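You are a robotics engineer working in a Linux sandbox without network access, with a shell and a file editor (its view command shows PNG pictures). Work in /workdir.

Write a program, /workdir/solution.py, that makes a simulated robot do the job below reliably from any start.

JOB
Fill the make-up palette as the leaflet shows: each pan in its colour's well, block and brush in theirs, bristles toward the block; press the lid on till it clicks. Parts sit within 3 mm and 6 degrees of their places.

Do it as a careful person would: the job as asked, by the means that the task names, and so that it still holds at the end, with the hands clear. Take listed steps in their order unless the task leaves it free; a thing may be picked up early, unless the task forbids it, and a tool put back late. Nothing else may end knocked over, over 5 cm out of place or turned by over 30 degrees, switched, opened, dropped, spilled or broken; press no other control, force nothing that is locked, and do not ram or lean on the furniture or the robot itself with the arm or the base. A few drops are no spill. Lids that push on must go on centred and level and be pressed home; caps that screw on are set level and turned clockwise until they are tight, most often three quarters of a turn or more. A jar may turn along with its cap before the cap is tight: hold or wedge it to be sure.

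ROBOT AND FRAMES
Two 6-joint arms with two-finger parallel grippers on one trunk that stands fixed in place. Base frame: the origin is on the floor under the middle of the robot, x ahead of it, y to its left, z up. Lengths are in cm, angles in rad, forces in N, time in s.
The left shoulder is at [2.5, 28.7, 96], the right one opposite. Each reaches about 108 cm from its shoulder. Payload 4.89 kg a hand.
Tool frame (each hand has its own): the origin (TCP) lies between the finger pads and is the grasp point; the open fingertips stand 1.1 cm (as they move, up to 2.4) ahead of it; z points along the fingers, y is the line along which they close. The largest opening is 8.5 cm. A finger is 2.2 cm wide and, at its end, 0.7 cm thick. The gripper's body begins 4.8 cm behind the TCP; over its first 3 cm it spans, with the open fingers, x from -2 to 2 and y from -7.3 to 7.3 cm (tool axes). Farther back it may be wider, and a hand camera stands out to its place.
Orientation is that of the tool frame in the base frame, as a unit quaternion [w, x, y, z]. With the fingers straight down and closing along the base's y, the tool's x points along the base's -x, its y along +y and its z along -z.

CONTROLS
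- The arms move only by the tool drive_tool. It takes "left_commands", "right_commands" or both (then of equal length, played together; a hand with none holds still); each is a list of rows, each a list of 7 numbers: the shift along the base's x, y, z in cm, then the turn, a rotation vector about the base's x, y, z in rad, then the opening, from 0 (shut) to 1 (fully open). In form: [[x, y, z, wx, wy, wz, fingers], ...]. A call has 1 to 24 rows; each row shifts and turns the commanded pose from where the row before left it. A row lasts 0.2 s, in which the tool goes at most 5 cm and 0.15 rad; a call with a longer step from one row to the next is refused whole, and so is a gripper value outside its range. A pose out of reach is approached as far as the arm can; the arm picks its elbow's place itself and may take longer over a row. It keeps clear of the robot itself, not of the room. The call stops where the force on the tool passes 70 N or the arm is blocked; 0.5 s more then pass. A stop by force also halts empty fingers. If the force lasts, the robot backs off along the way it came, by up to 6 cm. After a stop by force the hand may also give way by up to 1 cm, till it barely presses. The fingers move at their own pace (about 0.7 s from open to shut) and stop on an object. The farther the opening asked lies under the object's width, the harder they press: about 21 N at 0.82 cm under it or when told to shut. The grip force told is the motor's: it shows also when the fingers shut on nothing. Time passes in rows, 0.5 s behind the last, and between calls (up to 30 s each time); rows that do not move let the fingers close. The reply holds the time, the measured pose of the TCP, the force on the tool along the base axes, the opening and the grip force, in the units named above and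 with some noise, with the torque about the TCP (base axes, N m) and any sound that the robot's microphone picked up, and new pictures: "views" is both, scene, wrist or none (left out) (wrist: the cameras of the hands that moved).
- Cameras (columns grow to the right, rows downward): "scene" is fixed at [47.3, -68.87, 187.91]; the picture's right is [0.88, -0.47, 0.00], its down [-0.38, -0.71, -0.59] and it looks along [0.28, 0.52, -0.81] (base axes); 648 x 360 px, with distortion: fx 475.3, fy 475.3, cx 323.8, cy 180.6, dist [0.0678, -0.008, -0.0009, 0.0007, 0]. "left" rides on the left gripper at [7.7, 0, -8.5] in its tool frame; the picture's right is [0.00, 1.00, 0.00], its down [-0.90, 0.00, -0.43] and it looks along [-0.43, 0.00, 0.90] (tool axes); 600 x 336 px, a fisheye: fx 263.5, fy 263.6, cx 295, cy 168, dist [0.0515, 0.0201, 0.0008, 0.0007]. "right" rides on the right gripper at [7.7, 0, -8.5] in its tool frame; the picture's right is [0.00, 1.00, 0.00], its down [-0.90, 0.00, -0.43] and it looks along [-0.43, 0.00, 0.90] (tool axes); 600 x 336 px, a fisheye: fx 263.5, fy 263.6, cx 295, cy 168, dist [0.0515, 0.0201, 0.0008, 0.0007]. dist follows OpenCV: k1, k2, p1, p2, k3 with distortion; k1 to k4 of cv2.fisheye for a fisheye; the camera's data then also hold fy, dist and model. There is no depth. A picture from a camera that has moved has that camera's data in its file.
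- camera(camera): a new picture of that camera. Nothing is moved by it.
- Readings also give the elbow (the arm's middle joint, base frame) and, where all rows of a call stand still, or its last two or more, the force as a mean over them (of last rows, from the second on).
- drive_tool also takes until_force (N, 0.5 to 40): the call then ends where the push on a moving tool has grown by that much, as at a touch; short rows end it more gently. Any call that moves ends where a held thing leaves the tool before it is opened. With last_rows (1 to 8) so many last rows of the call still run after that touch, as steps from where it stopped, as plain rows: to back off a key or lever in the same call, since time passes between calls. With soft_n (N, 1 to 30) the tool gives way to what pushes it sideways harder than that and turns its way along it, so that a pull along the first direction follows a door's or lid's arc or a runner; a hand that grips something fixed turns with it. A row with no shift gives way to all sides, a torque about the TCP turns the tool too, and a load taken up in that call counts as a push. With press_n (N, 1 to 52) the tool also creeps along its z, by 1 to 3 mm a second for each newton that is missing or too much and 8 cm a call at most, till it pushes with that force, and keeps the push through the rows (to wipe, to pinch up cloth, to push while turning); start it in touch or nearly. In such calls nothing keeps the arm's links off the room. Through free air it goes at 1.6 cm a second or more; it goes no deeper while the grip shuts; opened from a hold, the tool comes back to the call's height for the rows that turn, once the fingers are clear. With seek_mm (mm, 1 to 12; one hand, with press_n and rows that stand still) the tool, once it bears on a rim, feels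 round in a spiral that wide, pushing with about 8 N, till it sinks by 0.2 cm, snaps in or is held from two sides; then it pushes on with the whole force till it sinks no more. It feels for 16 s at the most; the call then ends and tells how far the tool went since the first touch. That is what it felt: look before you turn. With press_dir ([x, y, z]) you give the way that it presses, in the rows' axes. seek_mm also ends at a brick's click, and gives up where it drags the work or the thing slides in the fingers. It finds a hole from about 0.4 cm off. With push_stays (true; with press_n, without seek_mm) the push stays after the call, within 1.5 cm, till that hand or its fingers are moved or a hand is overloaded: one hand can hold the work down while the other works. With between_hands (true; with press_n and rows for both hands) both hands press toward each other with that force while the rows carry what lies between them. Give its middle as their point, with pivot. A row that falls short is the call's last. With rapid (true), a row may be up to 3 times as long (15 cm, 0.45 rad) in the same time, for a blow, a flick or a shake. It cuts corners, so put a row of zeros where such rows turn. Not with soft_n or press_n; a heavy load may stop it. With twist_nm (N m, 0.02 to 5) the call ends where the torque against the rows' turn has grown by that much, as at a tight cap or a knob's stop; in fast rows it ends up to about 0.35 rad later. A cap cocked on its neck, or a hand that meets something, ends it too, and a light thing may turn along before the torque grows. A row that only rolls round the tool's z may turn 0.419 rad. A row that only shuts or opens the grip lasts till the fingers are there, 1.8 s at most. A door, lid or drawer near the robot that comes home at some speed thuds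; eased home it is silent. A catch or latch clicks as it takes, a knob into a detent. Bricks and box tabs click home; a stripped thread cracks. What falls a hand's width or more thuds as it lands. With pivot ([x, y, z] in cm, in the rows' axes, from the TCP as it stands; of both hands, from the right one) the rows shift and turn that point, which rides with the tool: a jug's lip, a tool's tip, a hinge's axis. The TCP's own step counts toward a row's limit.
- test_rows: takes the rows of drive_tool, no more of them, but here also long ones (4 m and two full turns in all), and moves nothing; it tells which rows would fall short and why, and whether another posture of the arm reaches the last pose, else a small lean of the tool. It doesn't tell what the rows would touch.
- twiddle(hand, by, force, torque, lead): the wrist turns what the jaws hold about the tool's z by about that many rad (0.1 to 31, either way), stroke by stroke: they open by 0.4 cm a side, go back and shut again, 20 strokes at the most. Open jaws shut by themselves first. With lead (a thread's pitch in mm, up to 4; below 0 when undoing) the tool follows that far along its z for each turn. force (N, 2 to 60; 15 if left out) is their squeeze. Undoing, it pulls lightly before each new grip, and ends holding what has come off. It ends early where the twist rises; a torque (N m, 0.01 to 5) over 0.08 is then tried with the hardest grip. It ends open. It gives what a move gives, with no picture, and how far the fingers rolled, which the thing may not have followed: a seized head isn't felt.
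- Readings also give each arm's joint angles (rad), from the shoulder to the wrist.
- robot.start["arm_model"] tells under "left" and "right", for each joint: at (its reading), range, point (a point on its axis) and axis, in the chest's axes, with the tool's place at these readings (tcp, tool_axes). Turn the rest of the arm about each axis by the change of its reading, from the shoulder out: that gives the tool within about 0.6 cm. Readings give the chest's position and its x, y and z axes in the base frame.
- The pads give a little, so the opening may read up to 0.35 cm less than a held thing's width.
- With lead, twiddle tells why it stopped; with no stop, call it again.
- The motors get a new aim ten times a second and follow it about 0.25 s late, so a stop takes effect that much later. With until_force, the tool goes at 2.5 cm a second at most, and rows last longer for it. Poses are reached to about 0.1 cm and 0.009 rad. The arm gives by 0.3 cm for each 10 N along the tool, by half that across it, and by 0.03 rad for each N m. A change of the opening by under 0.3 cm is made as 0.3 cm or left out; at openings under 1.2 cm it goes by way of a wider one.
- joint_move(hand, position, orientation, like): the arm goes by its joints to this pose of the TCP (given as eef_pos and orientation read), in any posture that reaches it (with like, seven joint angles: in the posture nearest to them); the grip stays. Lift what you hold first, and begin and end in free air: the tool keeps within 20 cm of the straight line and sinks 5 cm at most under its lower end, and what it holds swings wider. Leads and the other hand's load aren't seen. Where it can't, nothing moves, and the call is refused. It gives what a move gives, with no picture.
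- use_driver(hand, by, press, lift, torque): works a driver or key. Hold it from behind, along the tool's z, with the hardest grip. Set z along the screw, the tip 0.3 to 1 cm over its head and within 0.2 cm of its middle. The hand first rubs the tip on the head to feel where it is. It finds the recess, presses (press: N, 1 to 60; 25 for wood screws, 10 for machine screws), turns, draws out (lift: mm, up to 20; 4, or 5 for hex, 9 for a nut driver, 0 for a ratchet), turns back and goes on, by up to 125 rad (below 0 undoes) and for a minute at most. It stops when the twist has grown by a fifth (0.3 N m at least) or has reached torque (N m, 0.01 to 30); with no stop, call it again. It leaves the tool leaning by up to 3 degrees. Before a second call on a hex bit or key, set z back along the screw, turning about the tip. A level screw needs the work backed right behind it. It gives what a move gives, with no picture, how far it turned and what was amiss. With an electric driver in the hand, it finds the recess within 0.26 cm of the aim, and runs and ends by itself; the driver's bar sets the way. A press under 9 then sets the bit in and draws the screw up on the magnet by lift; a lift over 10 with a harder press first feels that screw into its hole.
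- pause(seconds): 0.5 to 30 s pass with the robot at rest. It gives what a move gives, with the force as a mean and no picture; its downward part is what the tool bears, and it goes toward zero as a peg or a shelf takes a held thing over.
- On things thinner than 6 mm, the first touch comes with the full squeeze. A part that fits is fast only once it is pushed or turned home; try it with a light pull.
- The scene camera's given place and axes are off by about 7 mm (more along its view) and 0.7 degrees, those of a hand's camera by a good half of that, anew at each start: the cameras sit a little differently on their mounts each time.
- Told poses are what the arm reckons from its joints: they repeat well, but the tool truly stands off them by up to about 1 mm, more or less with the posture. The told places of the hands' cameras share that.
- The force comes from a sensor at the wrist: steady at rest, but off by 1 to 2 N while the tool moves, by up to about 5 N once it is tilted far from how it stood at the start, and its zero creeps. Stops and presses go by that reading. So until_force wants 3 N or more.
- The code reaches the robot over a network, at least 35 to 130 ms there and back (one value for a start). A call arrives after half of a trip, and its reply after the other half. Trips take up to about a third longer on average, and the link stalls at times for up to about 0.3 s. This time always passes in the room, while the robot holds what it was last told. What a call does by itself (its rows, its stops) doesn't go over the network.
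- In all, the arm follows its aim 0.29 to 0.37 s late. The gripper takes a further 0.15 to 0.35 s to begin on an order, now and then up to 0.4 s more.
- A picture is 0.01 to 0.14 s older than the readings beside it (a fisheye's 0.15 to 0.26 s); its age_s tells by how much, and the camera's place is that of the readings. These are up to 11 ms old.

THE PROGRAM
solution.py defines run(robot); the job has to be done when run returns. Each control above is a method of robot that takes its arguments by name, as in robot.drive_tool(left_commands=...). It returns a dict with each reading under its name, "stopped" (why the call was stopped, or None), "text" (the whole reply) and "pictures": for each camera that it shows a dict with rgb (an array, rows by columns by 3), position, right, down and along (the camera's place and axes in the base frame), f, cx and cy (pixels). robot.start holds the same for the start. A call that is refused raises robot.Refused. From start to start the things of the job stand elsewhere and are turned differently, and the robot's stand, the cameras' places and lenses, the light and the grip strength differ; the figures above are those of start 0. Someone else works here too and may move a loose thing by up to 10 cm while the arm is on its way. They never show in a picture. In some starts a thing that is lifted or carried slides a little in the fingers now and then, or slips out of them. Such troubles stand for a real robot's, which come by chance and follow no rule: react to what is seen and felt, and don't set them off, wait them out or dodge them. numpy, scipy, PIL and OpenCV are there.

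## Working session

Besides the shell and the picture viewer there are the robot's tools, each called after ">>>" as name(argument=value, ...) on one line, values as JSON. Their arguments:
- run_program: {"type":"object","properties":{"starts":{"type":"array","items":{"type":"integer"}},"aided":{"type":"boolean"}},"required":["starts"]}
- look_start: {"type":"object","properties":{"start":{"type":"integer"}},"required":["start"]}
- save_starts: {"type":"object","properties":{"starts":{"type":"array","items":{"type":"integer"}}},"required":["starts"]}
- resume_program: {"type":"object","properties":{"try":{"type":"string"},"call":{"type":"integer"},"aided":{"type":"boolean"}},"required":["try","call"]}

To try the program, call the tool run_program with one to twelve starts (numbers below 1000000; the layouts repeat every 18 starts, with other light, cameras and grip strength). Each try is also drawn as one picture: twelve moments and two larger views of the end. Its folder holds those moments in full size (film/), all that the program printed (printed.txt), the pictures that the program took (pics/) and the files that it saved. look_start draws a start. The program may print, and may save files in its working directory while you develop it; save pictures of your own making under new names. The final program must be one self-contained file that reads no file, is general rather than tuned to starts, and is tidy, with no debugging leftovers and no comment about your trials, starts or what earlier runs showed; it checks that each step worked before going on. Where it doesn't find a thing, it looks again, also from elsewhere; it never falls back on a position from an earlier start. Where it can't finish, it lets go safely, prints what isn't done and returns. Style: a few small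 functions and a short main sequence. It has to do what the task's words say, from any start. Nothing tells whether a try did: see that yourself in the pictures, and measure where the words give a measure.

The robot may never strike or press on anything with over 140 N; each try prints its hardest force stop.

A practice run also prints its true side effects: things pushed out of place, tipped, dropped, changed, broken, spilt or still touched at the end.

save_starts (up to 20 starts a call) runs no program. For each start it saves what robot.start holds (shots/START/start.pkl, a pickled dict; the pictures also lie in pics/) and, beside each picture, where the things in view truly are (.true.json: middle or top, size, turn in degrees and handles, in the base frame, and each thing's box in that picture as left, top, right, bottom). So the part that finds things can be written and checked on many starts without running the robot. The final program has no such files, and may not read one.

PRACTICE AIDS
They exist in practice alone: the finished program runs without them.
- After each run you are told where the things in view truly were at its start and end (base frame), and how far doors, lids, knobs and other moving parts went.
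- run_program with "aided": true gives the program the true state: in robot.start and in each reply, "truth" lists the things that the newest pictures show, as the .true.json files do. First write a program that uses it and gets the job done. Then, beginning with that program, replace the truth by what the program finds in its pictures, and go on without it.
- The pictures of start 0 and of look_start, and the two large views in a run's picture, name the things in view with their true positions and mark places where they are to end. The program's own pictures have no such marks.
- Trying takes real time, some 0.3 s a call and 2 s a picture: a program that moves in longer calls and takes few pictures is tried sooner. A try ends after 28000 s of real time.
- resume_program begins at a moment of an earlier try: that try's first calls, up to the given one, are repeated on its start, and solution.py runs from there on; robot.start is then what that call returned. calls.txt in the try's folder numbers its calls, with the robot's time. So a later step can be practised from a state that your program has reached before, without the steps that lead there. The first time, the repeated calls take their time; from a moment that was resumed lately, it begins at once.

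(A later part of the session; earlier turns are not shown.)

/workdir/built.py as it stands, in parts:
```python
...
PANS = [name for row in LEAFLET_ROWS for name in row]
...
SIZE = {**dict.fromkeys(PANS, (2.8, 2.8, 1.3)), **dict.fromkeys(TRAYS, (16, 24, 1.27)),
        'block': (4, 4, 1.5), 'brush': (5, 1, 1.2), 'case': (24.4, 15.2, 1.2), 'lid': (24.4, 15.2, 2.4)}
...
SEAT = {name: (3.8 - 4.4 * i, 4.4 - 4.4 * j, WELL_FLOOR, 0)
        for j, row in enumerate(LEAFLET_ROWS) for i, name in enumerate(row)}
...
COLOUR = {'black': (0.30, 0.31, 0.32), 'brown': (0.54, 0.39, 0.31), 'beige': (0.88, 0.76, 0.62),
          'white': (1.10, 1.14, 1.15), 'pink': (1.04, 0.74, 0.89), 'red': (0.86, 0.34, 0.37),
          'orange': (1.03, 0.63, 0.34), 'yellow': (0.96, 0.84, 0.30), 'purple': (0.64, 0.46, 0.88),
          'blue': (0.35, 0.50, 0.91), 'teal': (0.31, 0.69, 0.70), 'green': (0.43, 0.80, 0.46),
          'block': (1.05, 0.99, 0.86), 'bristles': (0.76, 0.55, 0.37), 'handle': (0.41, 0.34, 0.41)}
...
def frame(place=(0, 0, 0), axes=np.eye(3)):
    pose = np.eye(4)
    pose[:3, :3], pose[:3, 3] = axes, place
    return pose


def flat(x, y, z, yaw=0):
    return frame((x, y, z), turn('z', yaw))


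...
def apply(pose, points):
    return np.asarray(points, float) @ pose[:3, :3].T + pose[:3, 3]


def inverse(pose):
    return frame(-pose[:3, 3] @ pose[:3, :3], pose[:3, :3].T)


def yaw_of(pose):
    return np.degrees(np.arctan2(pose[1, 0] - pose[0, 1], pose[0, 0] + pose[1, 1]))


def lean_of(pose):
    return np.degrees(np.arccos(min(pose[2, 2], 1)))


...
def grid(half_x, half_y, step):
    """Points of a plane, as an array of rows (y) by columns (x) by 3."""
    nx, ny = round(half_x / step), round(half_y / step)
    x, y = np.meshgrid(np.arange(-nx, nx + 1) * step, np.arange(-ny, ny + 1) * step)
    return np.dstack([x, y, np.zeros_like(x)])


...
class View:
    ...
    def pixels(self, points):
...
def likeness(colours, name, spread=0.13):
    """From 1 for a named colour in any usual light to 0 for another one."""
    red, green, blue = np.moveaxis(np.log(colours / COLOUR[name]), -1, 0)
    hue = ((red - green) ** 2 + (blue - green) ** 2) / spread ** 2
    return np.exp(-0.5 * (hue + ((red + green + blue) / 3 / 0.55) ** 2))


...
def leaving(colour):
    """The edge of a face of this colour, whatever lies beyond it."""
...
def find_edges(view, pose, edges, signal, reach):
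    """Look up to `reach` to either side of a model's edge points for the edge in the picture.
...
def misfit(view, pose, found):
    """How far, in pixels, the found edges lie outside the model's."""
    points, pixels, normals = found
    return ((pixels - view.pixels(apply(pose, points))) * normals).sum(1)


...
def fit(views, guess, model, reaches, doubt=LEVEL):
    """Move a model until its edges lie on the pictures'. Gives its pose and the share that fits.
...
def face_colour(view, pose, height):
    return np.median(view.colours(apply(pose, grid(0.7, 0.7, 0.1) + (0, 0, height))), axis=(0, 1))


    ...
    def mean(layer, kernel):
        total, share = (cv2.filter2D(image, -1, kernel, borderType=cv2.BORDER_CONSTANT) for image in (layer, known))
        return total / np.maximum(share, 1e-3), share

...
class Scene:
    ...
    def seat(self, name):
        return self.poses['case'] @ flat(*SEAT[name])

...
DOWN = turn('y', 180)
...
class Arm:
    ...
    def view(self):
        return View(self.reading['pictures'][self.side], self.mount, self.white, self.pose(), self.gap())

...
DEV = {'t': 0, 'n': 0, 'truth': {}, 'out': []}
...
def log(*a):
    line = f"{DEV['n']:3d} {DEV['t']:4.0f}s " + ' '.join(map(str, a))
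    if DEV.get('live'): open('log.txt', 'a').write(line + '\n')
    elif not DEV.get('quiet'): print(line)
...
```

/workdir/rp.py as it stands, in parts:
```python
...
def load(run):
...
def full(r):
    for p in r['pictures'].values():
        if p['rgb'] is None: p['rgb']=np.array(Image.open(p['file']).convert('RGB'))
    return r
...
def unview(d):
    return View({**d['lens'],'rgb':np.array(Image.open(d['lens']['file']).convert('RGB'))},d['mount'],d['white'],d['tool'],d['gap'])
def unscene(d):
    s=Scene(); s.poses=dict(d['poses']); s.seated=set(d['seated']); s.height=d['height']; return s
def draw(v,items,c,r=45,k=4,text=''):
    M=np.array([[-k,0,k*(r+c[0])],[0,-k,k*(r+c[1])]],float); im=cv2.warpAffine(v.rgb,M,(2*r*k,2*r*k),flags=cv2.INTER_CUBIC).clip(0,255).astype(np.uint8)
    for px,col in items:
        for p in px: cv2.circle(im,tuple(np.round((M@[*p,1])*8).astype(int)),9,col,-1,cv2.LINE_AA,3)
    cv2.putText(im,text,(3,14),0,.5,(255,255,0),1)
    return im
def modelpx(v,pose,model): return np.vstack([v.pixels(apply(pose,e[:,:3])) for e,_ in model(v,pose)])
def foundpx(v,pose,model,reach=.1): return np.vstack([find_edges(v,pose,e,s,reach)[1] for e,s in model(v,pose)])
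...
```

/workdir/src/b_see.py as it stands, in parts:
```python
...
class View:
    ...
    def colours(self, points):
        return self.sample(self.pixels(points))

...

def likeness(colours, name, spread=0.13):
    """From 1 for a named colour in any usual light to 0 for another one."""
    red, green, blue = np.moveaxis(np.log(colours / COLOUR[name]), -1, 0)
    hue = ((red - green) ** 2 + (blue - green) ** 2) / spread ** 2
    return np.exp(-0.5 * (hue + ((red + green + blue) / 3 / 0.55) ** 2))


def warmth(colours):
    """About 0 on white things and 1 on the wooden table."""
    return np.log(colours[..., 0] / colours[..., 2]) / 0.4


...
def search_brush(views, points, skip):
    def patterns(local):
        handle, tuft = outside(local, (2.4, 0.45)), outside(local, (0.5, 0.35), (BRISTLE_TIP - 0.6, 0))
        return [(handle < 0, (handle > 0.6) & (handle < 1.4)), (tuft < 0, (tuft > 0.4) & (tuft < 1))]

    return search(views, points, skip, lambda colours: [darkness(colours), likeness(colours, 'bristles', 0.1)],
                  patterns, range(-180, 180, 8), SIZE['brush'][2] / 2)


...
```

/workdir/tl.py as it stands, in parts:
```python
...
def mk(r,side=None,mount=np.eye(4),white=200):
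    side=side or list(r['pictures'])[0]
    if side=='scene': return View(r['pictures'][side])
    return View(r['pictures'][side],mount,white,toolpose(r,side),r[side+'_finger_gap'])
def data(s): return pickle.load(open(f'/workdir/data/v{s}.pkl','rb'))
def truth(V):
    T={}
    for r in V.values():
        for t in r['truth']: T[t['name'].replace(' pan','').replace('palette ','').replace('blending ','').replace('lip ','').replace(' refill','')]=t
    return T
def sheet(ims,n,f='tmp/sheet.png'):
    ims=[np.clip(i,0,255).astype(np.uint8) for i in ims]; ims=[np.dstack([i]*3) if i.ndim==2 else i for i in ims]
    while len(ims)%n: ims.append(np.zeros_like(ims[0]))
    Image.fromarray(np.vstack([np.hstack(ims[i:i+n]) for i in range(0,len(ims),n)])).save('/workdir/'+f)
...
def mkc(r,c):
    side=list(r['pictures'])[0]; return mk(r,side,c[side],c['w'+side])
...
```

View /workdir/tmp/s16.png

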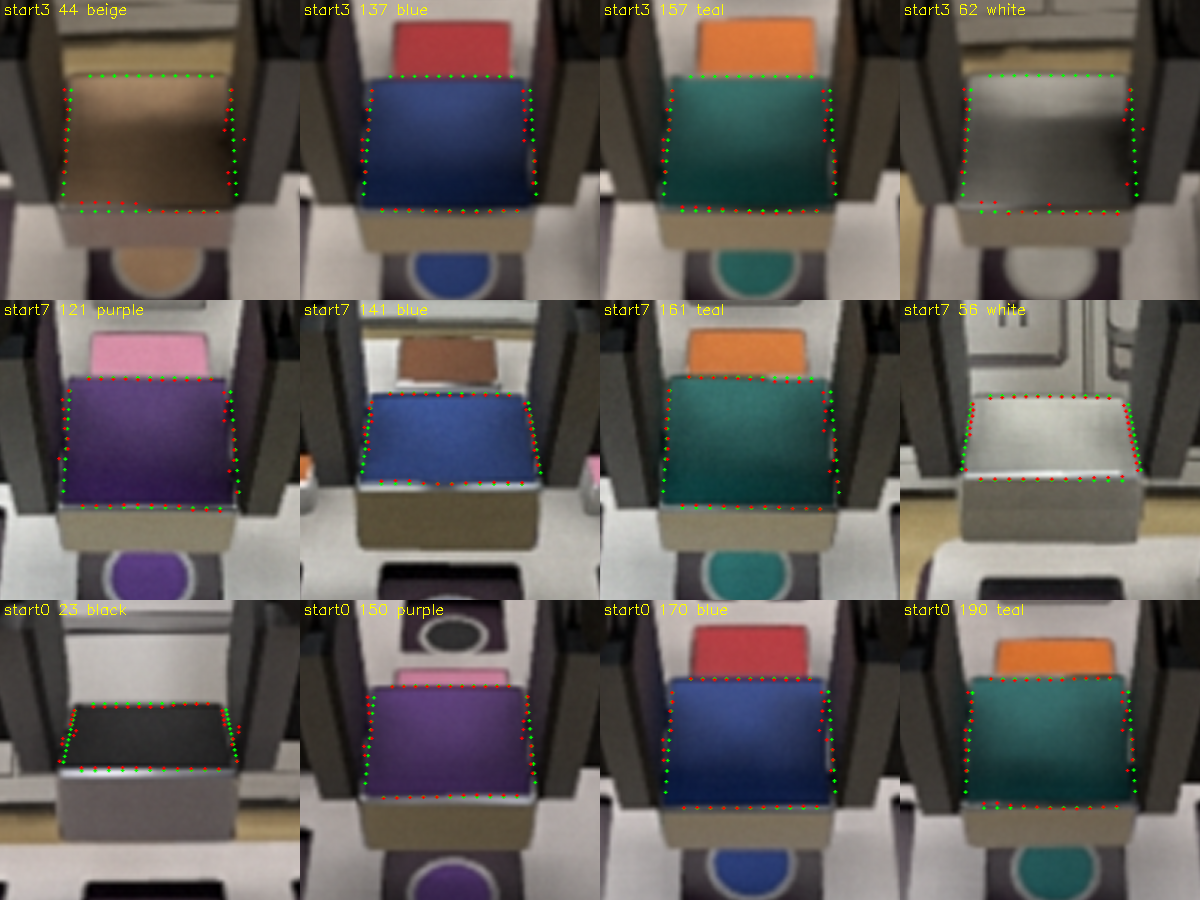

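View /workdir/tmp/s18.png

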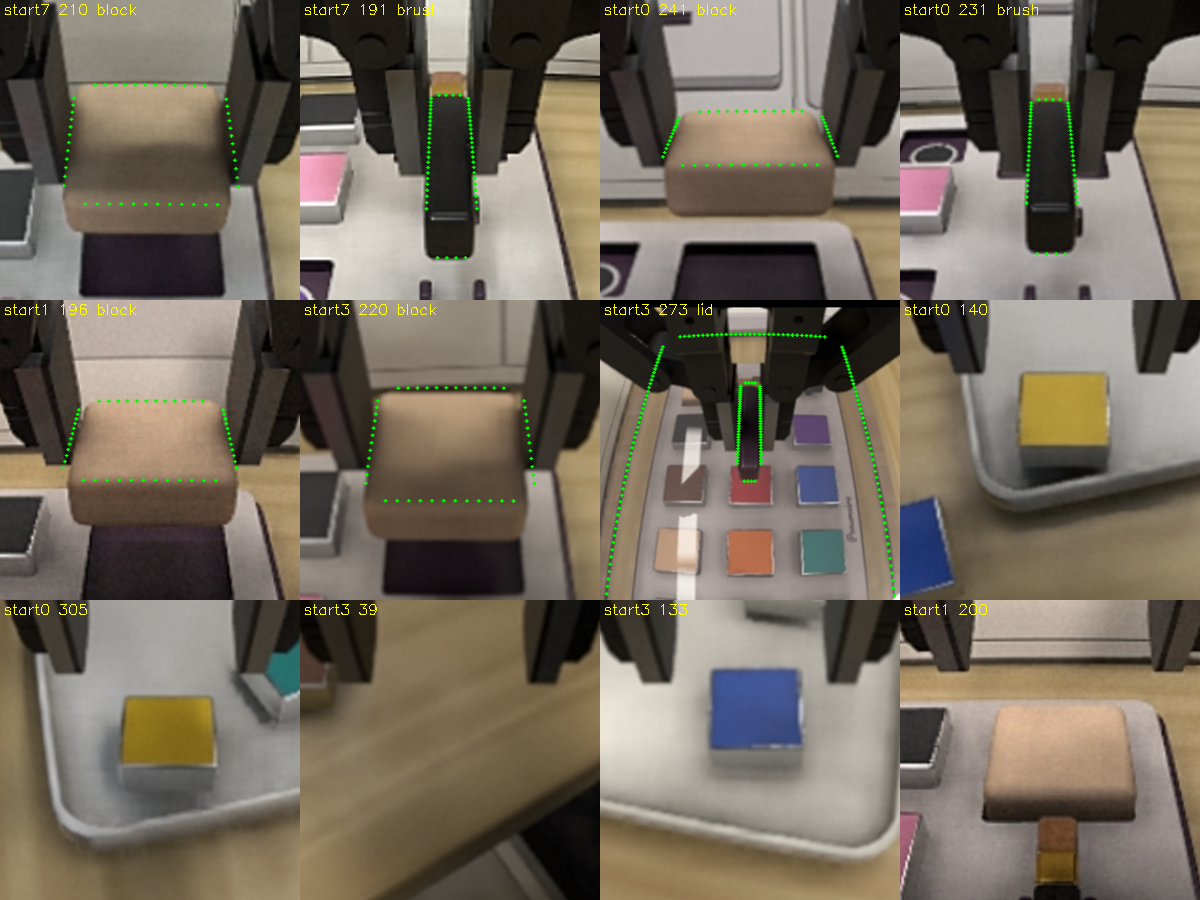

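```bash
cd /workdir; cat > t20.py <<'E'
from rp import *
C=load('012_start3'); prev=C[0][2]
acc=None
for n,(name,kw,r) in enumerate(C[1:110],1):
    rows=kw.get('left_commands')
    if rows is not None:
        rows=np.array(rows); d=rows[:,:3].sum(0)
        if acc is None: acc=np.array(prev['left_eef_pos'])
        acc=acc+d
        m=np.array(r['left_eef_pos']); p=np.array(prev['left_eef_pos'])
        if r['stopped']: acc=m.copy()
        if n>40 and n<75: print(n,len(rows),'d',d.round(2),'m-(p+d)',(m-p-d).round(2),'m-acc',(m-acc).round(2),bool(r['stopped']),r['left_contact_force'])
    prev=r
E
python3 t20.py; cat t19.py; python3 -c "
import pickle
d=pickle.load(open('data/col.pkl','rb')); print(type(d),len(d)); print(d[0] if isinstance(d,list) else list(d)[:5])"
```

```text
41 3 d [ 0.07 -0.02 -1.63] m-(p+d) [ 0.06  0.04 -0.02] m-acc [ 0.08  0.07 -0.07] False [-0.1, 0.3, -0.2]
42 6 d [-0.06 -0.04 -1.48] m-(p+d) [-0.   -0.07 -0.01] m-acc [ 0.08  0.   -0.08] False [0.3, 0.0, 0.7]
43 1 d [0. 0. 0.] m-(p+d) [0.01 0.   0.  ] m-acc [ 0.09  0.   -0.08] False [0.8, -0.2, 0.7]
44 13 d [ 11.55 -31.15   3.9 ] m-(p+d) [-0.1   0.06 -0.  ] m-acc [-0.01  0.06 -0.08] False [0.3, 0.0, 0.0]
45 4 d [ 0.2  -0.14 -2.  ] m-(p+d) [ 0.05  0.02 -0.01] m-acc [ 0.04  0.09 -0.09] False [0.6, 0.2, 0.1]
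46 14 d [-0.05 -0.02 -1.59] m-(p+d) [ 0.05 -0.04  0.93] m-acc [0. 0. 0.] True [-0.4, 0.3, 0.7]
47 6 d [-0.05  0.04  2.67] m-(p+d) [-0.03  0.01 -0.02] m-acc [-0.03  0.01 -0.02] False [0.3, 0.1, 0.5]
48 3 d [ 0.03 -0.04 -1.98] m-(p+d) [-0.01  0.03  0.06] m-acc [-0.04  0.04  0.04] False [-0.2, -0.2, 0.1]
49 14 d [ 0.01 -0.03 -1.66] m-(p+d) [-0.04  0.02  0.83] m-acc [0. 0. 0.] True [-0.8, 0.0, 0.5]
50 6 d [ 0.04 -0.02  2.77] m-(p+d) [0.01 0.04 0.07] m-acc [0.01 0.04 0.07] False [0.2, -0.4, -0.5]
51 4 d [-0.   -0.06 -2.07] m-(p+d) [ 0.06 -0.06 -0.04] m-acc [ 0.08 -0.02  0.03] False [0.3, 0.1, 0.4]
52 14 d [-0.06  0.06 -1.56] m-(p+d) [ 0.07 -0.04  0.95] m-acc [0. 0. 0.] True [-0.3, 0.0, 0.5]
53 6 d [-0.07  0.04  2.65] m-(p+d) [-0.03 -0.02  0.01] m-acc [-0.03 -0.02  0.01] False [0.1, 0.1, 0.5]
54 4 d [-0.09  0.01 -2.02] m-(p+d) [-0.07  0.01  0.01] m-acc [-0.09 -0.01  0.02] False [0.1, 0.0, 0.0]
55 14 d [ 0.07 -0.01 -1.61] m-(p+d) [0.03 0.02 0.48] m-acc [0. 0. 0.] True [-0.2, 0.0, 1.0]
56 1 d [0. 0. 0.] m-(p+d) [ 0.    0.   -0.01] m-acc [ 0.    0.   -0.01] False [-0.2, 0.0, 0.9]
57 6 d [0.  0.  3.2] m-(p+d) [-0.05 -0.02  0.03] m-acc [-0.05 -0.02  0.02] False [0.0, 0.0, 0.0]
58 14 d [-18.4  -31.81  -0.38] m-(p+d) [0.03 0.04 0.02] m-acc [-0.02  0.02  0.04] False [0.0, 0.2, 0.2]
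59 3 d [-0.2   0.01 -1.72] m-(p+d) [ 0.02  0.01 -0.05] m-acc [-0.    0.04 -0.01] False [0.0, -0.2, 0.4]
60 6 d [-0.02 -0.01 -1.45] m-(p+d) [-0.01  0.02 -0.03] m-acc [-0.01  0.06 -0.03] False [0.2, -0.4, 0.3]
61 1 d [0. 0. 0.] m-(p+d) [0. 0. 0.] m-acc [-0.01  0.06 -0.03] False [0.0, -0.6, 0.2]
62 15 d [18.82 36.23  3.5 ] m-(p+d) [-0.02 -0.05  0.05] m-acc [-0.04  0.01  0.02] False [0.2, 0.0, 0.1]
63 4 d [ 0.15  0.   -2.05] m-(p+d) [ 0.06 -0.    0.04] m-acc [0.02 0.01 0.06] False [-0.3, -0.3, 0.3]
64 14 d [-0.06  0.   -1.64] m-(p+d) [0.05 0.02 0.91] m-acc [0. 0. 0.] True [-0.2, -0.2, 1.1]
65 6 d [-0.05 -0.02  2.69] m-(p+d) [-0.02  0.02  0.01] m-acc [-0.02  0.02  0.01] False [-0.5, -0.2, -0.2]
66 4 d [ 0.04 -0.03 -2.01] m-(p+d) [ 0.02 -0.04 -0.04] m-acc [-0.01 -0.02 -0.03] False [0.1, 0.1, 0.3]
67 13 d [-0.02  0.04 -1.56] m-(p+d) [ 0.02 -0.05  0.92] m-acc [0. 0. 0.] True [-0.5, 0.4, 0.9]
68 6 d [-0.02  0.05  2.68] m-(p+d) [-0.08 -0.01 -0.02] m-acc [-0.08 -0.01 -0.02] False [0.5, -0.3, 0.1]
69 3 d [-0.08  0.01 -1.98] m-(p+d) [ 0.07 -0.05  0.04] m-acc [-0.02 -0.06  0.02] False [0.0, -0.3, 0.2]
70 14 d [-0.07  0.05 -1.64] m-(p+d) [0.07 0.   0.46] m-acc [0. 0. 0.] True [0.4, 0.7, 0.8]
71 1 d [0. 0. 0.] m-(p+d) [ 0.01 -0.01  0.  ] m-acc [ 0.01 -0.01  0.  ] False [0.2, -0.6, -0.1]
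72 6 d [0.  0.  3.2] m-(p+d) [-0.01  0.   -0.01] m-acc [ 0.   -0.01 -0.01] False [0.3, -0.5, -0.3]
73 13 d [-12.39 -31.45  -0.24] m-(p+d) [-0.04  0.07 -0.02] m-acc [-0.04  0.06 -0.03] False [0.0, 0.0, 0.4]
74 3 d [-0.09  0.03 -1.68] m-(p+d) [ 0.  0. -0.] m-acc [-0.04  0.06 -0.04] False [0.0, -0.3, 0.5]
from rp import *
C=pickle.load(open('data/cal.pkl','rb')); rows=[]
for s in range(18):
    V=data(s); T=truth(V)
    for k,r in V.items():
        if k=='start': continue
        v=mkc(r,C[s])
        for n in PANS+['block']:
            p=tpose(T,n); top=apply(p,(0,0,SIZE[n][2]))
            if T[n]['tilt'] or np.linalg.norm(v.eye()-top)>42 or not v.sees(apply(p,grid(1.6,1.6,.4)+(0,0,1.3))).all(): continue
            if np.linalg.norm(v.pixels(top)-(295,168))>230: continue
            rows.append((s,k,n,face_colour(v,p,SIZE[n][2]),v.white))
pickle.dump(rows,open('data/col.pkl','wb'))
print(len(rows))
for n in PANS+['block']:
    c=np.array([r[3] for r in rows if r[2]==n]); L=np.log(c/COLOUR[n])
    q=lambda x: np.percentile(x,[0,3,50,97,100]).round(2)
    print(f'{n:7s}',len(c),np.median(c,0).round(2),'r-g',q(L[:,0]-L[:,1]),'b-g',q(L[:,2]-L[:,1]),'m',q(L.mean(1)))
<class 'list'> 598
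(0, 'sR0', 'brown', array([0.58580166, 0.41640264, 0.332184  ], dtype=float32), array([206.07278, 201.02708, 198.1833 ], dtype=float32))
```

```bash
cd /workdir; cat > t21.py <<'E'
from rp import *
rows=pickle.load(open('data/col.pkl','rb'))
for run in ('012_start0','012_start1','012_start3','012_start7'):
    for h in pickle.load(open(f'data/h{run}.pkl','rb')):
        if h['f']=='sits' and h['args'][2] in PANS+['block'] and h['res']:
            v=unview(h['args'][1]); sc=unscene(h['args'][0]); n=h['args'][2]
            rows.append((run,'sit',n,face_colour(v,sc.seat(n),SIZE[n][2]),v.white))
def lk(colours,name,spread=.11,rich=.25,light=.45):
    change=np.log(colours/COLOUR[name]); shade=change.mean(-1); tint=np.log(COLOUR[name]); tint=tint-tint.mean()
    hue=change-shade[...,None]
    far=((hue**2).sum(-1)-(hue@tint)**2/(tint@tint+(spread/rich)**2))/spread**2
    return np.exp(-.5*(far+(shade/light)**2))
for par in ((.09,.25,.55),(.08,.25,.45),(.07,.3,.45),(.07,.2,.4),(.06,.25,.4)):
    bad=[];own=[]
    for s,k,n,c,w in rows:
        names=PANS if n in PANS else ['block']
        L={m:lk(c,m,*par) for m in names}; own.append(L[n]); b=max(L,key=L.get)
        if b!=n: bad.append((s,n,b,round(L[n],2),round(L[b],2)))
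    print(par,np.percentile(own,[0,1,3,10,50]).round(2),len(bad),bad[:8])
print('old',np.percentile([likeness(r[3],r[2]) for r in rows],[0,1,3,10,50]).round(2))
par=(.08,.25,.45)
for n in PANS+['block']:
    c=np.array([r[3] for r in rows if r[2]==n]); oth={m:lk(c,m,*par).max() for m in PANS if m!=n}
    print(n,len(c),np.median(c,0).round(2),COLOUR[n],np.percentile(lk(c,n,*par),[0,5,50]).round(2),[(m,round(float(x),2)) for m,x in oth.items() if x>.1])
print(sorted([(round(float(lk(r[3],r[2],*par)),2),r[0],r[1],r[2],r[3].round(2).tolist()) for r in rows],key=lambda x:x[0])[:12])
E
python3 t21.py
```

```text
(0.09, 0.25, 0.55) [0.3  0.37 0.49 0.74 0.95] 0 []
(0.08, 0.25, 0.45) [0.26 0.33 0.45 0.69 0.93] 0 []
(0.07, 0.3, 0.45) [0.23 0.38 0.47 0.69 0.93] 0 []
(0.07, 0.2, 0.4) [0.14 0.2  0.31 0.61 0.91] 0 []
(0.06, 0.25, 0.4) [0.13 0.26 0.35 0.62 0.91] 0 []
old [0.03 0.05 0.14 0.59 0.94]
black 52 [0.3  0.3  0.31] (0.3, 0.31, 0.32) [0.29 0.52 0.95] []
brown 55 [0.5  0.35 0.29] (0.54, 0.39, 0.31) [0.55 0.66 0.92] [('beige', 0.39)]
beige 47 [0.93 0.81 0.65] (0.88, 0.76, 0.62) [0.63 0.71 0.95] [('brown', 0.54)]
white 57 [1.04 1.07 1.06] (1.1, 1.14, 1.15) [0.76 0.83 0.94] []
pink 62 [1.04 0.73 0.87] (1.04, 0.74, 0.89) [0.53 0.67 0.93] []
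red 52 [0.9  0.34 0.37] (0.86, 0.34, 0.37) [0.49 0.54 0.96] []
orange 52 [1.   0.59 0.31] (1.03, 0.63, 0.34) [0.35 0.46 0.88] []
yellow 34 [0.95 0.84 0.3 ] (0.96, 0.84, 0.3) [0.29 0.35 0.9 ] []
purple 43 [0.56 0.4  0.79] (0.64, 0.46, 0.88) [0.43 0.62 0.92] []
blue 31 [0.35 0.51 0.92] (0.35, 0.5, 0.91) [0.77 0.84 0.96] []
teal 60 [0.31 0.74 0.75] (0.31, 0.69, 0.7) [0.26 0.33 0.89] []
green 53 [0.4  0.78 0.44] (0.43, 0.8, 0.46) [0.55 0.69 0.95] []
block 43 [1.03 0.95 0.82] (1.05, 0.99, 0.86) [0.28 0.7  0.88] [('beige', 0.91), ('white', 0.87)]
[(0.26, 16, 'c0', 'teal', [0.18000000715255737, 0.5600000023841858, 0.5699999928474426]), (0.28, 14, 'sL1', 'block', [1.0, 1.0, 0.9900000095367432]), (0.29, 4, 'sL1', 'black', [0.1599999964237213, 0.1599999964237213, 0.1599999964237213]), (0.29, 15, 'beige', 'yellow', [0.5899999737739563, 0.5199999809265137, 0.14000000059604645]), (0.3, 16, 'beige', 'yellow', [0.6100000143051147, 0.5199999809265137, 0.14000000059604645]), (0.31, 12, 'c0', 'teal', [0.18000000715255737, 0.5400000214576721, 0.5400000214576721]), (0.33, 0, 'c0', 'teal', [0.25, 0.7699999809265137, 0.7799999713897705]), (0.33, 6, 'c0', 'teal', [0.1899999976158142, 0.5899999737739563, 0.5799999833106995]), (0.34, 3, 'c0', 'teal', [0.20000000298023224, 0.6200000047683716, 0.6200000047683716]), (0.34, 5, 'c0', 'teal', [0.2199999988079071, 0.6700000166893005, 0.6700000166893005]), (0.34, 15, 'sL1', 'teal', [0.1599999964237213, 0.4099999964237213, 0.4099999964237213]), (0.35, 2, 'brown', 'orange', [0.8700000047683716, 0.4699999988079071, 0.20000000298023224])]
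```

```bash
cd /workdir; grep -n -A3 'MOVE brush' runs/013_start0/log.txt; grep -n 'part brush' runs/013_start0/log.txt; python3 - <<'E'
from rp import *
C=load('013_start0'); ims=[]
for n in (163,164,280,281):
    r=full(C[n][2])
    if r['pictures']: ims.append(mk(r).rgb); print(n)
sheet(ims,2)
E
cat t14.py
```

```text
157:162  458s MOVE brush R25/84>-1c1.3
158-164  466s  part brush 0.31 -
159-164  466s TROUBLE the brush is not where it was
160-164  466s MOVE block L35/-35>-1c1.7
--
285:279  809s MOVE brush R25/84>-0c1.3
286-281  819s  part brush 0.32 -
287-281  819s TROUBLE the brush is not where it was
288-281  819s MOVE block L30/-36>-0c1.4
21: 18   49s  part brush 0.77 [ 96.79 -18.42  74.46] yaw 84.1 lean 0 E[ 0.1  -0.03  0.06] 0
158:164  466s  part brush 0.31 -
184:182  514s  part brush 0.70 [ 96.81 -18.42  74.46] yaw 84.1 lean 0 E[ 0.12 -0.02  0.06] 0
286:281  819s  part brush 0.32 -
310:298  866s  part brush 0.84 [ 96.82 -18.4   74.46] yaw 84.0 lean 0 E[ 0.14 -0.    0.06] -0
361:343 1002s  part brush 0.67 [ 96.82 -18.38  74.46] yaw 83.9 lean 0 E[0.14 0.01 0.06] -0
164
281
from t9 import *
for s in map(int,sys.argv[1:] or range(18)):
    V=data(s); T=truth(V); c=C[s]; sc=Scene(); sc.poses['case']=c['case']; DEV['truth']=T
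    S=[mkc(V[k],c) for k in ('sL0','sL1','sR0','sR1')]
    DEV['quiet']=len(sys.argv)!=2; t=time.time()
    take_stock(sc,S)
    print(s,f'{time.time()-t:.0f}s',{k:round(float(v),2) for k,v in DEV['score'].items() if v<.5},[(n,terr(n,sc.poses[n]) if n in sc.poses else None) for n in PARTS+['lid'] if n not in sc.poses or distance(sc.poses[n],tpose(T,n))>.75 or abs(sc.poses[n][2,3]-tpose(T,n)[2,3])>.2 or lean_of(sc.poses[n])>1],flush=True)
```

View /workdir/tmp/sheet.png

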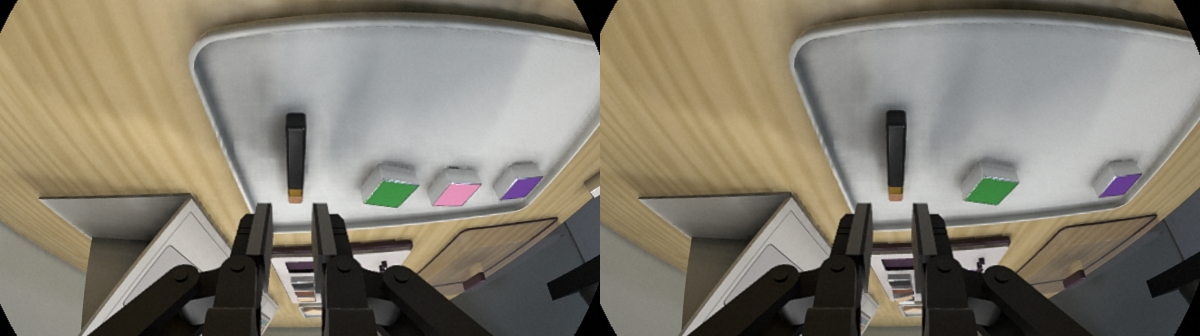

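```bash
cd /workdir; python3 - <<'E'
from rp import *
V=data(7); T=truth(V); print(T['leaflet'] if 'leaflet' in T else list(T)); print(list(V))
C=load('012_start7')
import itertools
best=[]
for n,(name,kw,r) in enumerate(C):
    for k,p in r['pictures'].items():
        if k!='scene': best.append((p['along'][0],p['position'][2],n))
best.sort(reverse=True); print(best[:8])
ims=[cv2.resize(mk(full(C[n][2])).rgb[::-1,::-1],None,fx=2,fy=2,interpolation=cv2.INTER_CUBIC) for _,_,n in [b for b in best if b[1]>90][:2]]
sheet(ims,1)
E
ls tmp | head -50
```

```text
['case', 'white', 'beige', 'brown', 'black', 'yellow', 'orange', 'red', 'pink', 'green', 'teal', 'blue', 'purple', 'block', 'brush', 'lid']
['start', 'sR0', 'sR1', 'brush', 'white', 'brown', 'sL0', 'sL1', 'block', 'beige', 'c0', 'c1', 'c2', 'lid']
[(np.float64(0.7739), np.float64(86.73), 10), (np.float64(0.7736), np.float64(86.77), 16), (np.float64(0.7713), np.float64(85.5), 238), (np.float64(0.77), np.float64(85.54), 56), (np.float64(0.7517), np.float64(85.85), 59), (np.float64(0.7472), np.float64(85.98), 62), (np.float64(0.7404), np.float64(86.14), 65), (np.float64(0.7398), np.float64(86.02), 241)]
a.png
a.txt
b.png
b.txt
c.png
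d.png
rows.pkl
s16.png
s18.png
scenes0.png
scenes1.png
scenes2.png
sheet.png
sheet.py
sheet0.png
sheet2.png
sheet2.py
sheet4.png
sheet6.png
t9a.txt
t9b.txt
```

View /workdir/tmp/sheet.png

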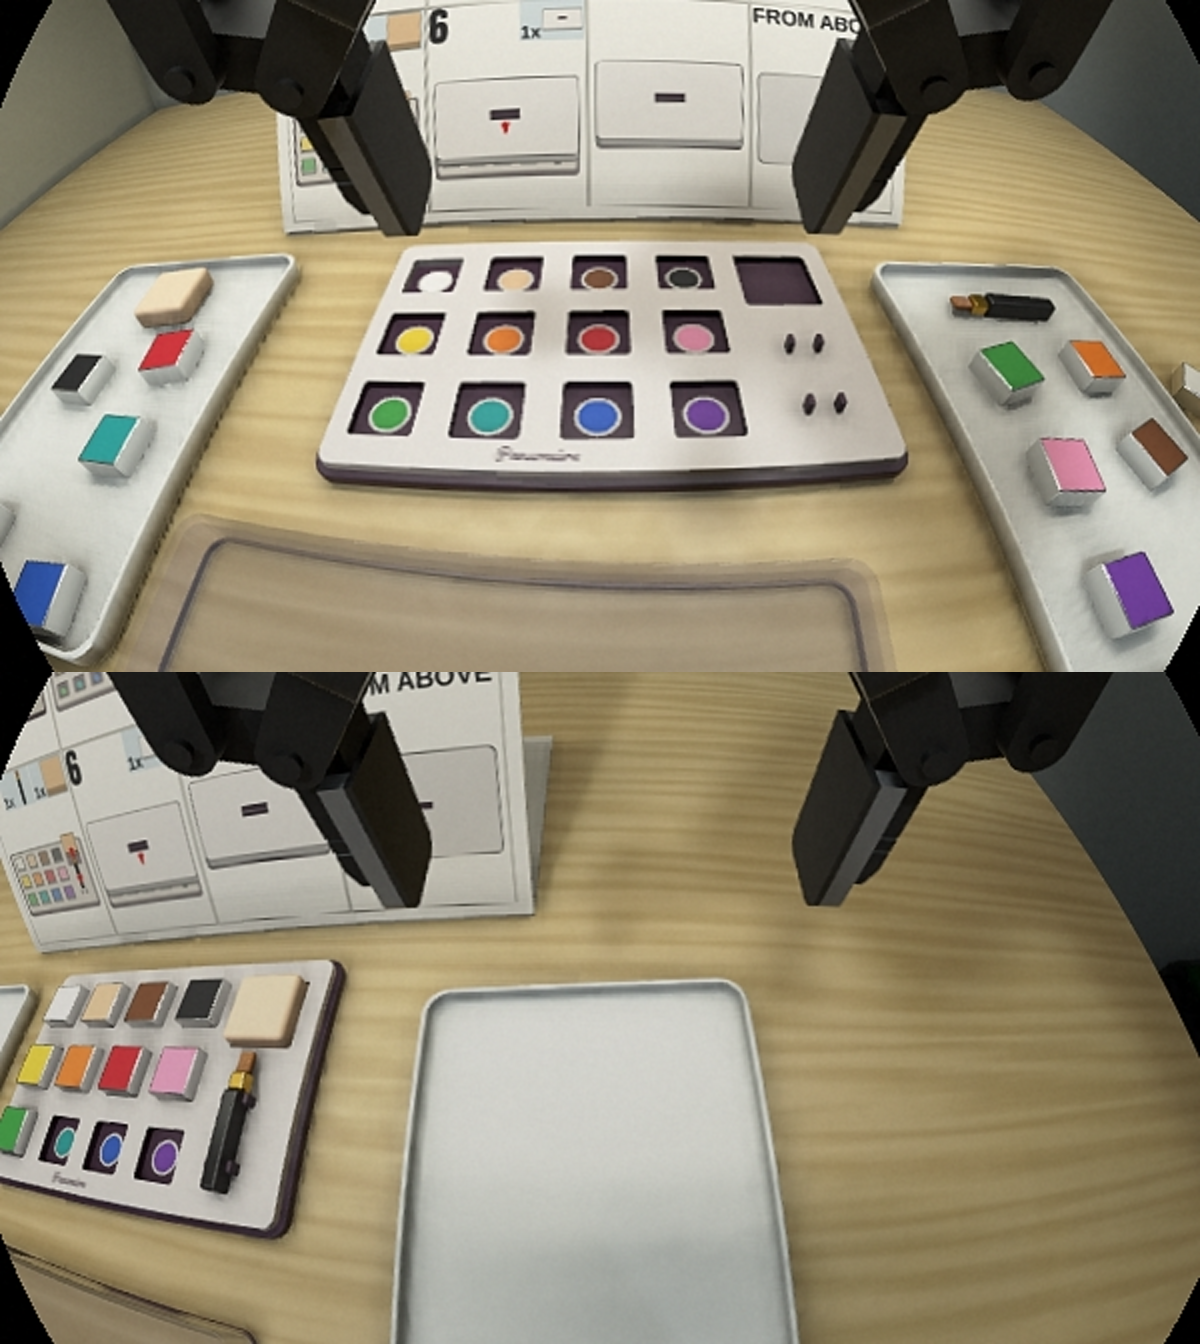

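```bash
cd /workdir; python3 - <<'E'
import re
s=open('src/b_see.py').read()
old=s[s.index("def likeness("):s.index("def warmth(")]
new='''def likeness(colours, name, richer=0.3):
    """From 1 for a named colour in any usual light to 0 for another one. Cameras differ in saturation by `richer`."""
    change, tint = np.log(colours / COLOUR[name]), np.log(COLOUR[name]) - np.log(COLOUR[name]).mean()
    shade = change.mean(-1)
    hue = change - shade[..., None]
    excused = (richer * hue @ tint) ** 2 / (richer ** 2 * tint @ tint + 0.09 ** 2)
    return np.exp(-0.5 * (((hue ** 2).sum(-1) - excused) / 0.09 ** 2 + (shade / 0.5) ** 2))


def colour_name(colour):
    return max(PANS, key=lambda name: likeness(colour, name))


'''
s=s.replace(old,new).replace("likeness(colours, 'bristles', 0.1)","likeness(colours, 'bristles', 0)")
open('src/b_see.py','w').write(s)
E
cat > t22.py <<'E'
from rp import *
C=pickle.load(open('data/cal.pkl','rb'))
for s in range(18):
    V=data(s); v=mkc(V['c0'],C[s]); case=C[s]['case']
    got=[colour_name(np.median(v.colours(apply(case@flat(*SEAT[n]),grid(.4,.4,.1))),axis=(0,1))) for n in PANS]
    print(s,[(a,b) for a,b in zip(PANS,got) if a!=b],round(yaw_of(case)),end='; ')
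E
python3 t22.py; echo; (python3 t14.py 0 1 2 3 4 5 6 7 8 > tmp/a.txt & python3 t14.py 9 10 11 12 13 14 15 16 17 > tmp/b.txt; wait); cat tmp/a.txt tmp/b.txt
```

```text
0 [] -91; 1 [] -89; 2 [] 89; 3 [] -93; 4 [] -88; 5 [] -86; 6 [('yellow', 'black')] -91; 7 [] -90; 8 [] -90; 9 [] -93; 10 [] -94; 11 [('yellow', 'black')] -90; 12 [] -92; 13 [] -90; 14 [] -91; 15 [] -87; 16 [] -84; 17 [] -86; 
0 23s {} []
1 25s {} []
2 21s {'yellow': 0.49} []
3 25s {} []
4 24s {} [('brown', 'E[ 0.13  0.02 -0.07] 1 tilt31'), ('pink', 'E[0.18 0.1  0.  ] 2')]
5 26s {} [('brown', 'E[0.89 0.62 0.05] 2'), ('white', 'E[0.52 0.8  0.05] 2'), ('pink', 'E[0.4  0.77 0.05] 3'), ('orange', 'E[0.63 0.58 0.05] 1')]
6 23s {'brush': 0.48} []
7 26s {} []
8 27s {} []
9 29s {} []
10 24s {} [('lid', 'E[-0.05  1.89  0.  ] 0')]
11 28s {'pink': 0.49, 'brush': 0.36} []
12 26s {} []
13 28s {} []
14 24s {'yellow': 0.36, 'block': 0.26} [('block', 'E[-17.01 -39.57  -0.35] -6')]
15 25s {} []
16 25s {} []
17 23s {} []
```

```bash
cd /workdir; cat > t23.py <<'E'
from rp import *
def held_model(half,top,inset,side_h):
    def model(view,pose):
        eye=apply(inverse(pose),view.eye()); near=np.sign(eye[0])
        along=np.arange(-half+.5,half-.49,.15); z=np.zeros_like(along)
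        far=np.c_[z-near*(half-inset[0]),along,z+top,z-near,z,z]
        foot=np.c_[z+near*(half-inset[1]),along,z+inset[1],z+near,z,z]
        tc=np.median(view.colours(apply(pose,grid(.3,.7,.1)+(-near*(half-.7),0,top))),axis=(0,1))
        sc=np.median(view.colours(apply(pose,grid(.1,.7,.1)*(0,1,0)+(near*half,0,side_h))),axis=(0,1))
        return [(far,leaving(tc)),(foot,leaving(sc))]
    return model
ims=[]
for run in ('012_start0','012_start1','012_start3','012_start7'):
    H=pickle.load(open(f'data/h{run}.pkl','rb')); out={}; seen=set(); case=None
    for h in H:
        if h['f']=='follow_case': case=h['after'][0]['poses']['case'],h['n']
        if h['f']!='in_hand' or not case or case[1]!=h['n']: continue
        v=unview(h['args'][0]); name=h['args'][1]
        if name not in PANS+['block'] or (name,h['n']//15) in seen: continue
        first=name not in {a for a,b in seen}; seen.add((name,h['n']//15))
        if not first: continue
        DEV['truth']=h['truth']; guess=v.tool@h['args'][2]
        m=held_model(1.4,1.3,(.085,.04),.5) if name in PANS else held_model(2,1.43,(.07,.07),.6)
        pose,share=fit([v],guess,m,(.5,.3,.15,.1),np.array([.2,.003,.03,.003,.02,.003]))
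        T=h['truth']; ce=case[0][:3,3]-[*T['case']['centre'][:2],T['case']['foot_top_z'][0]]
        e=lambda p:(apply(p,(0,0,SIZE[name][2]/2))-T[name]['centre']-ce)
        ax=guess[:3,:3]
        old=v.tool@h['res']
        r=[np.median(misfit(v,pose,find_edges(v,pose,ee,sg,.15))) for ee,sg in m(v,pose)]
        out[name]=np.r_[(e(guess)@ax),(e(old)@ax)[:2],(e(pose)@ax)[:2],share,r,lean_of(v.tool@frame(axes=DOWN))]
        if name in('block','white','black','beige'): ims.append(draw(v,[(modelpx(v,pose,m),(0,255,0)),(foundpx(v,pose,m,.15),(255,0,0))],v.pixels(apply(pose,[0,0,1])),r=75,k=2,text=f"{run[4:]} {h['n']} {name}"))
    print(run,'prior xyz | old xy | new xy | share | resid far, foot | tilt')
    for n,o in out.items(): print(f'{n:7s}',o.round(2))
    A=np.array([o for n,o in out.items() if n!='block']); print('mean   ',A.mean(0).round(2)); print('std    ',A.std(0).round(2))
sheet(ims,4)
E
python3 t23.py
```

```text
012_start0 prior xyz | old xy | new xy | share | resid far, foot | tilt
black   [-0.13 -0.07  0.02 -0.16 -0.05 -0.15 -0.07  1.   -1.14 -1.01 30.13]
brown   [-0.23 -0.1  -0.02 -0.19 -0.06 -0.15 -0.1   1.   -0.52 -0.62 24.82]
beige   [-0.28 -0.03  0.04 -0.12  0.03 -0.14 -0.03  1.   -0.65 -0.74 19.58]
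white   [-0.03 -0.09 -0.21 -0.02 -0.05  0.09 -0.09  1.    0.06  0.13 15.17]
pink    [-0.12 -0.14 -0.07 -0.07 -0.08 -0.06 -0.14  1.   -0.96 -0.94 19.92]
red     [-0.04 -0.09  0.02 -0.12 -0.03 -0.15 -0.09  0.81 -0.9  -0.61  9.98]
orange  [ 0.26 -0.08 -0.56  0.42 -0.02  0.39 -0.08  1.    1.15  1.09 10.21]
purple  [-0.06 -0.12  0.04 -0.07 -0.08 -0.07 -0.12  1.   -0.06 -0.05  9.98]
blue    [ 0.01 -0.09  0.06 -0.18 -0.06 -0.19 -0.09  1.   -0.77 -0.84  0.26]
teal    [-0.01 -0.01 -0.05 -0.1   0.02 -0.03 -0.01  0.77   nan -0.    0.32]
green   [-0.03 -0.03  0.04 -0.07 -0.   -0.04 -0.03  1.   -0.8  -0.74 30.38]
block   [-0.3  -0.06 -0.03 -0.2  -0.03 -0.05 -0.06  1.   -0.59 -0.59 35.02]
mean    [-0.06 -0.08 -0.06 -0.06 -0.04 -0.05 -0.08  0.96   nan -0.39 15.52]
std     [ 0.13  0.04  0.17  0.16  0.04  0.16  0.04  0.08   nan  0.6  10.05]
012_start1 prior xyz | old xy | new xy | share | resid far, foot | tilt
black   [-0.06  0.12 -0.03 -0.07  0.09 -0.09  0.12  1.   -1.17 -0.86 15.29]
brown   [ 0.06 -0.05 -0.04  0.02 -0.04 -0.06 -0.05  1.   -1.2  -1.23 14.82]
beige   [-0.04  0.1   0.01 -0.03  0.05 -0.04  0.1   1.   -0.52 -0.4   5.27]
white   [ 0.09  0.08  0.02  0.    0.02  0.04  0.08  1.   -0.96 -1.01 19.93]
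pink    [-0.08 -0.08 -0.04 -0.03 -0.04 -0.02 -0.08  0.71   nan -0.11  0.34]
red     [ 0.1   0.11  0.02  0.02  0.07  0.05  0.11  0.77   nan -0.    0.  ]
orange  [ 0.04  0.04 -0.04  0.02  0.08 -0.03  0.04  1.   -0.54 -0.48  9.87]
yellow  [ 0.01  0.16 -0.01  0.    0.1  -0.02  0.16  1.   -1.09 -1.24  0.26]
purple  [ 0.02 -0.05 -0.07  0.05 -0.04  0.04 -0.05  0.77   nan -0.07  0.36]
blue    [-0.08  0.11 -0.04 -0.02  0.08 -0.01  0.11  0.77   nan -0.17  0.23]
teal    [ 0.01  0.07  0.01 -0.02  0.04  0.03  0.07  0.77   nan -0.02  0.26]
green   [-0.09  0.03 -0.03 -0.04  0.05 -0.06  0.03  1.   -0.8  -0.52 20.28]
block   [-0.12  0.13  0.04 -0.09  0.1   0.06  0.13  0.93 -1.11 -1.11 24.96]
mean    [-0.    0.05 -0.02 -0.01  0.04 -0.01  0.05  0.9    nan -0.51  7.24]
std     [0.06 0.07 0.03 0.03 0.05 0.04 0.07 0.12  nan 0.45 7.95]
012_start3 prior xyz | old xy | new xy | share | resid far, foot | tilt
black   [ 0.1  -0.2  -0.03  0.02 -0.18  0.03 -0.2   1.   -0.57 -0.52  4.71]
beige   [ 0.03 -0.13  0.05 -0.05 -0.09  0.04 -0.13  0.65   nan -0.01  0.23]
white   [ 0.07 -0.18 -0.   -0.08 -0.15  0.03 -0.18  0.77   nan  0.02  0.26]
pink    [-0.07 -0.15 -0.01  0.03 -0.12  0.01 -0.15  1.   -0.21 -0.34  4.95]
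red     [ 0.03 -0.15 -0.05  0.07 -0.13  0.02 -0.15  0.77   nan  0.01  0.26]
orange  [-0.14 -0.09  0.03  0.   -0.02 -0.43 -0.09  0.58  0.82  1.55 24.95]
yellow  [-0.14 -0.15  0.   -0.09 -0.09 -0.12 -0.15  1.   -1.33 -1.12 30.16]
purple  [-0.02 -0.19  0.06 -0.04 -0.16 -0.05 -0.19  0.77   nan -0.02  0.51]
blue    [ 0.04 -0.13  0.06  0.01 -0.09  0.01 -0.13  0.77   nan -0.06  0.23]
teal    [-0.1  -0.07 -0.05 -0.11 -0.05 -0.08 -0.07  0.77   nan -0.04  0.41]
green   [-0.02 -0.08 -0.07  0.   -0.05  0.01 -0.08  0.77   nan -0.07  0.16]
block   [ 0.17 -0.06  0.02  0.17 -0.06  0.01 -0.06  1.   -1.22 -1.21  9.87]
brown   [-0.03 -0.15  0.01  0.02 -0.12  0.02 -0.15  0.77   nan -0.17  5.17]
mean    [-0.02 -0.14  0.   -0.02 -0.1  -0.04 -0.14  0.8    nan -0.06  6.  ]
std     [0.08 0.04 0.04 0.05 0.05 0.13 0.04 0.13  nan 0.58 9.89]
012_start7 prior xyz | old xy | new xy | share | resid far, foot | tilt
black   [ 0.01 -0.12  0.    0.03 -0.1   0.04 -0.12  0.92 -0.75 -0.73  5.16]
brown   [ 0.14 -0.12 -0.09  0.09 -0.09  0.1  -0.12  0.92 -0.04 -0.03  4.82]
beige   [ 0.2  -0.07 -0.06  0.04 -0.03 -0.01 -0.07  1.   -0.37 -0.43  0.16]
white   [-0.17 -0.08 -0.02 -0.17 -0.03 -0.11 -0.08  1.   -1.13 -1.17 24.96]
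pink    [-0.08 -0.15 -0.01  0.01 -0.13 -0.02 -0.15  0.92 -0.61 -0.68  0.23]
red     [ 0.03 -0.11  0.02  0.01 -0.07 -0.02 -0.12  0.96 -0.45 -0.61  0.23]
orange  [-0.06 -0.11 -0.03 -0.01 -0.06 -0.04 -0.11  1.   -0.59 -0.62 14.71]
yellow  [ 0.04 -0.07 -0.02  0.05 -0.   -0.01 -0.07  0.92 -0.63 -0.87  0.16]
purple  [ 0.   -0.14 -0.02 -0.02 -0.1  -0.01 -0.14  1.   -0.7  -0.68  0.26]
blue    [-0.04 -0.1  -0.04 -0.02 -0.07 -0.03 -0.1   1.   -1.09 -0.93 20.04]
teal    [ 0.06 -0.11 -0.01 -0.02 -0.08 -0.02 -0.11  1.   -0.98 -0.96  0.36]
green   [ 0.01 -0.1  -0.01 -0.01 -0.09 -0.03 -0.1   1.   -0.73 -0.72  4.93]
block   [-0.11 -0.12  0.01 -0.11 -0.12  0.06 -0.12  0.77   nan -0.24  4.93]
mean    [ 0.01 -0.11 -0.02 -0.   -0.07 -0.02 -0.11  0.97 -0.68 -0.7   6.33]
std     [0.09 0.02 0.03 0.06 0.03 0.05 0.02 0.04 0.29 0.27 8.34]
numpy/_core/fromnumeric.py:3860: RuntimeWarning: Mean of empty slice.
  return _methods._mean(a, axis=axis, dtype=dtype,
numpy/_core/_methods.py:144: RuntimeWarning: invalid value encountered in scalar divide
  ret = ret.dtype.type(ret / rcount)
```

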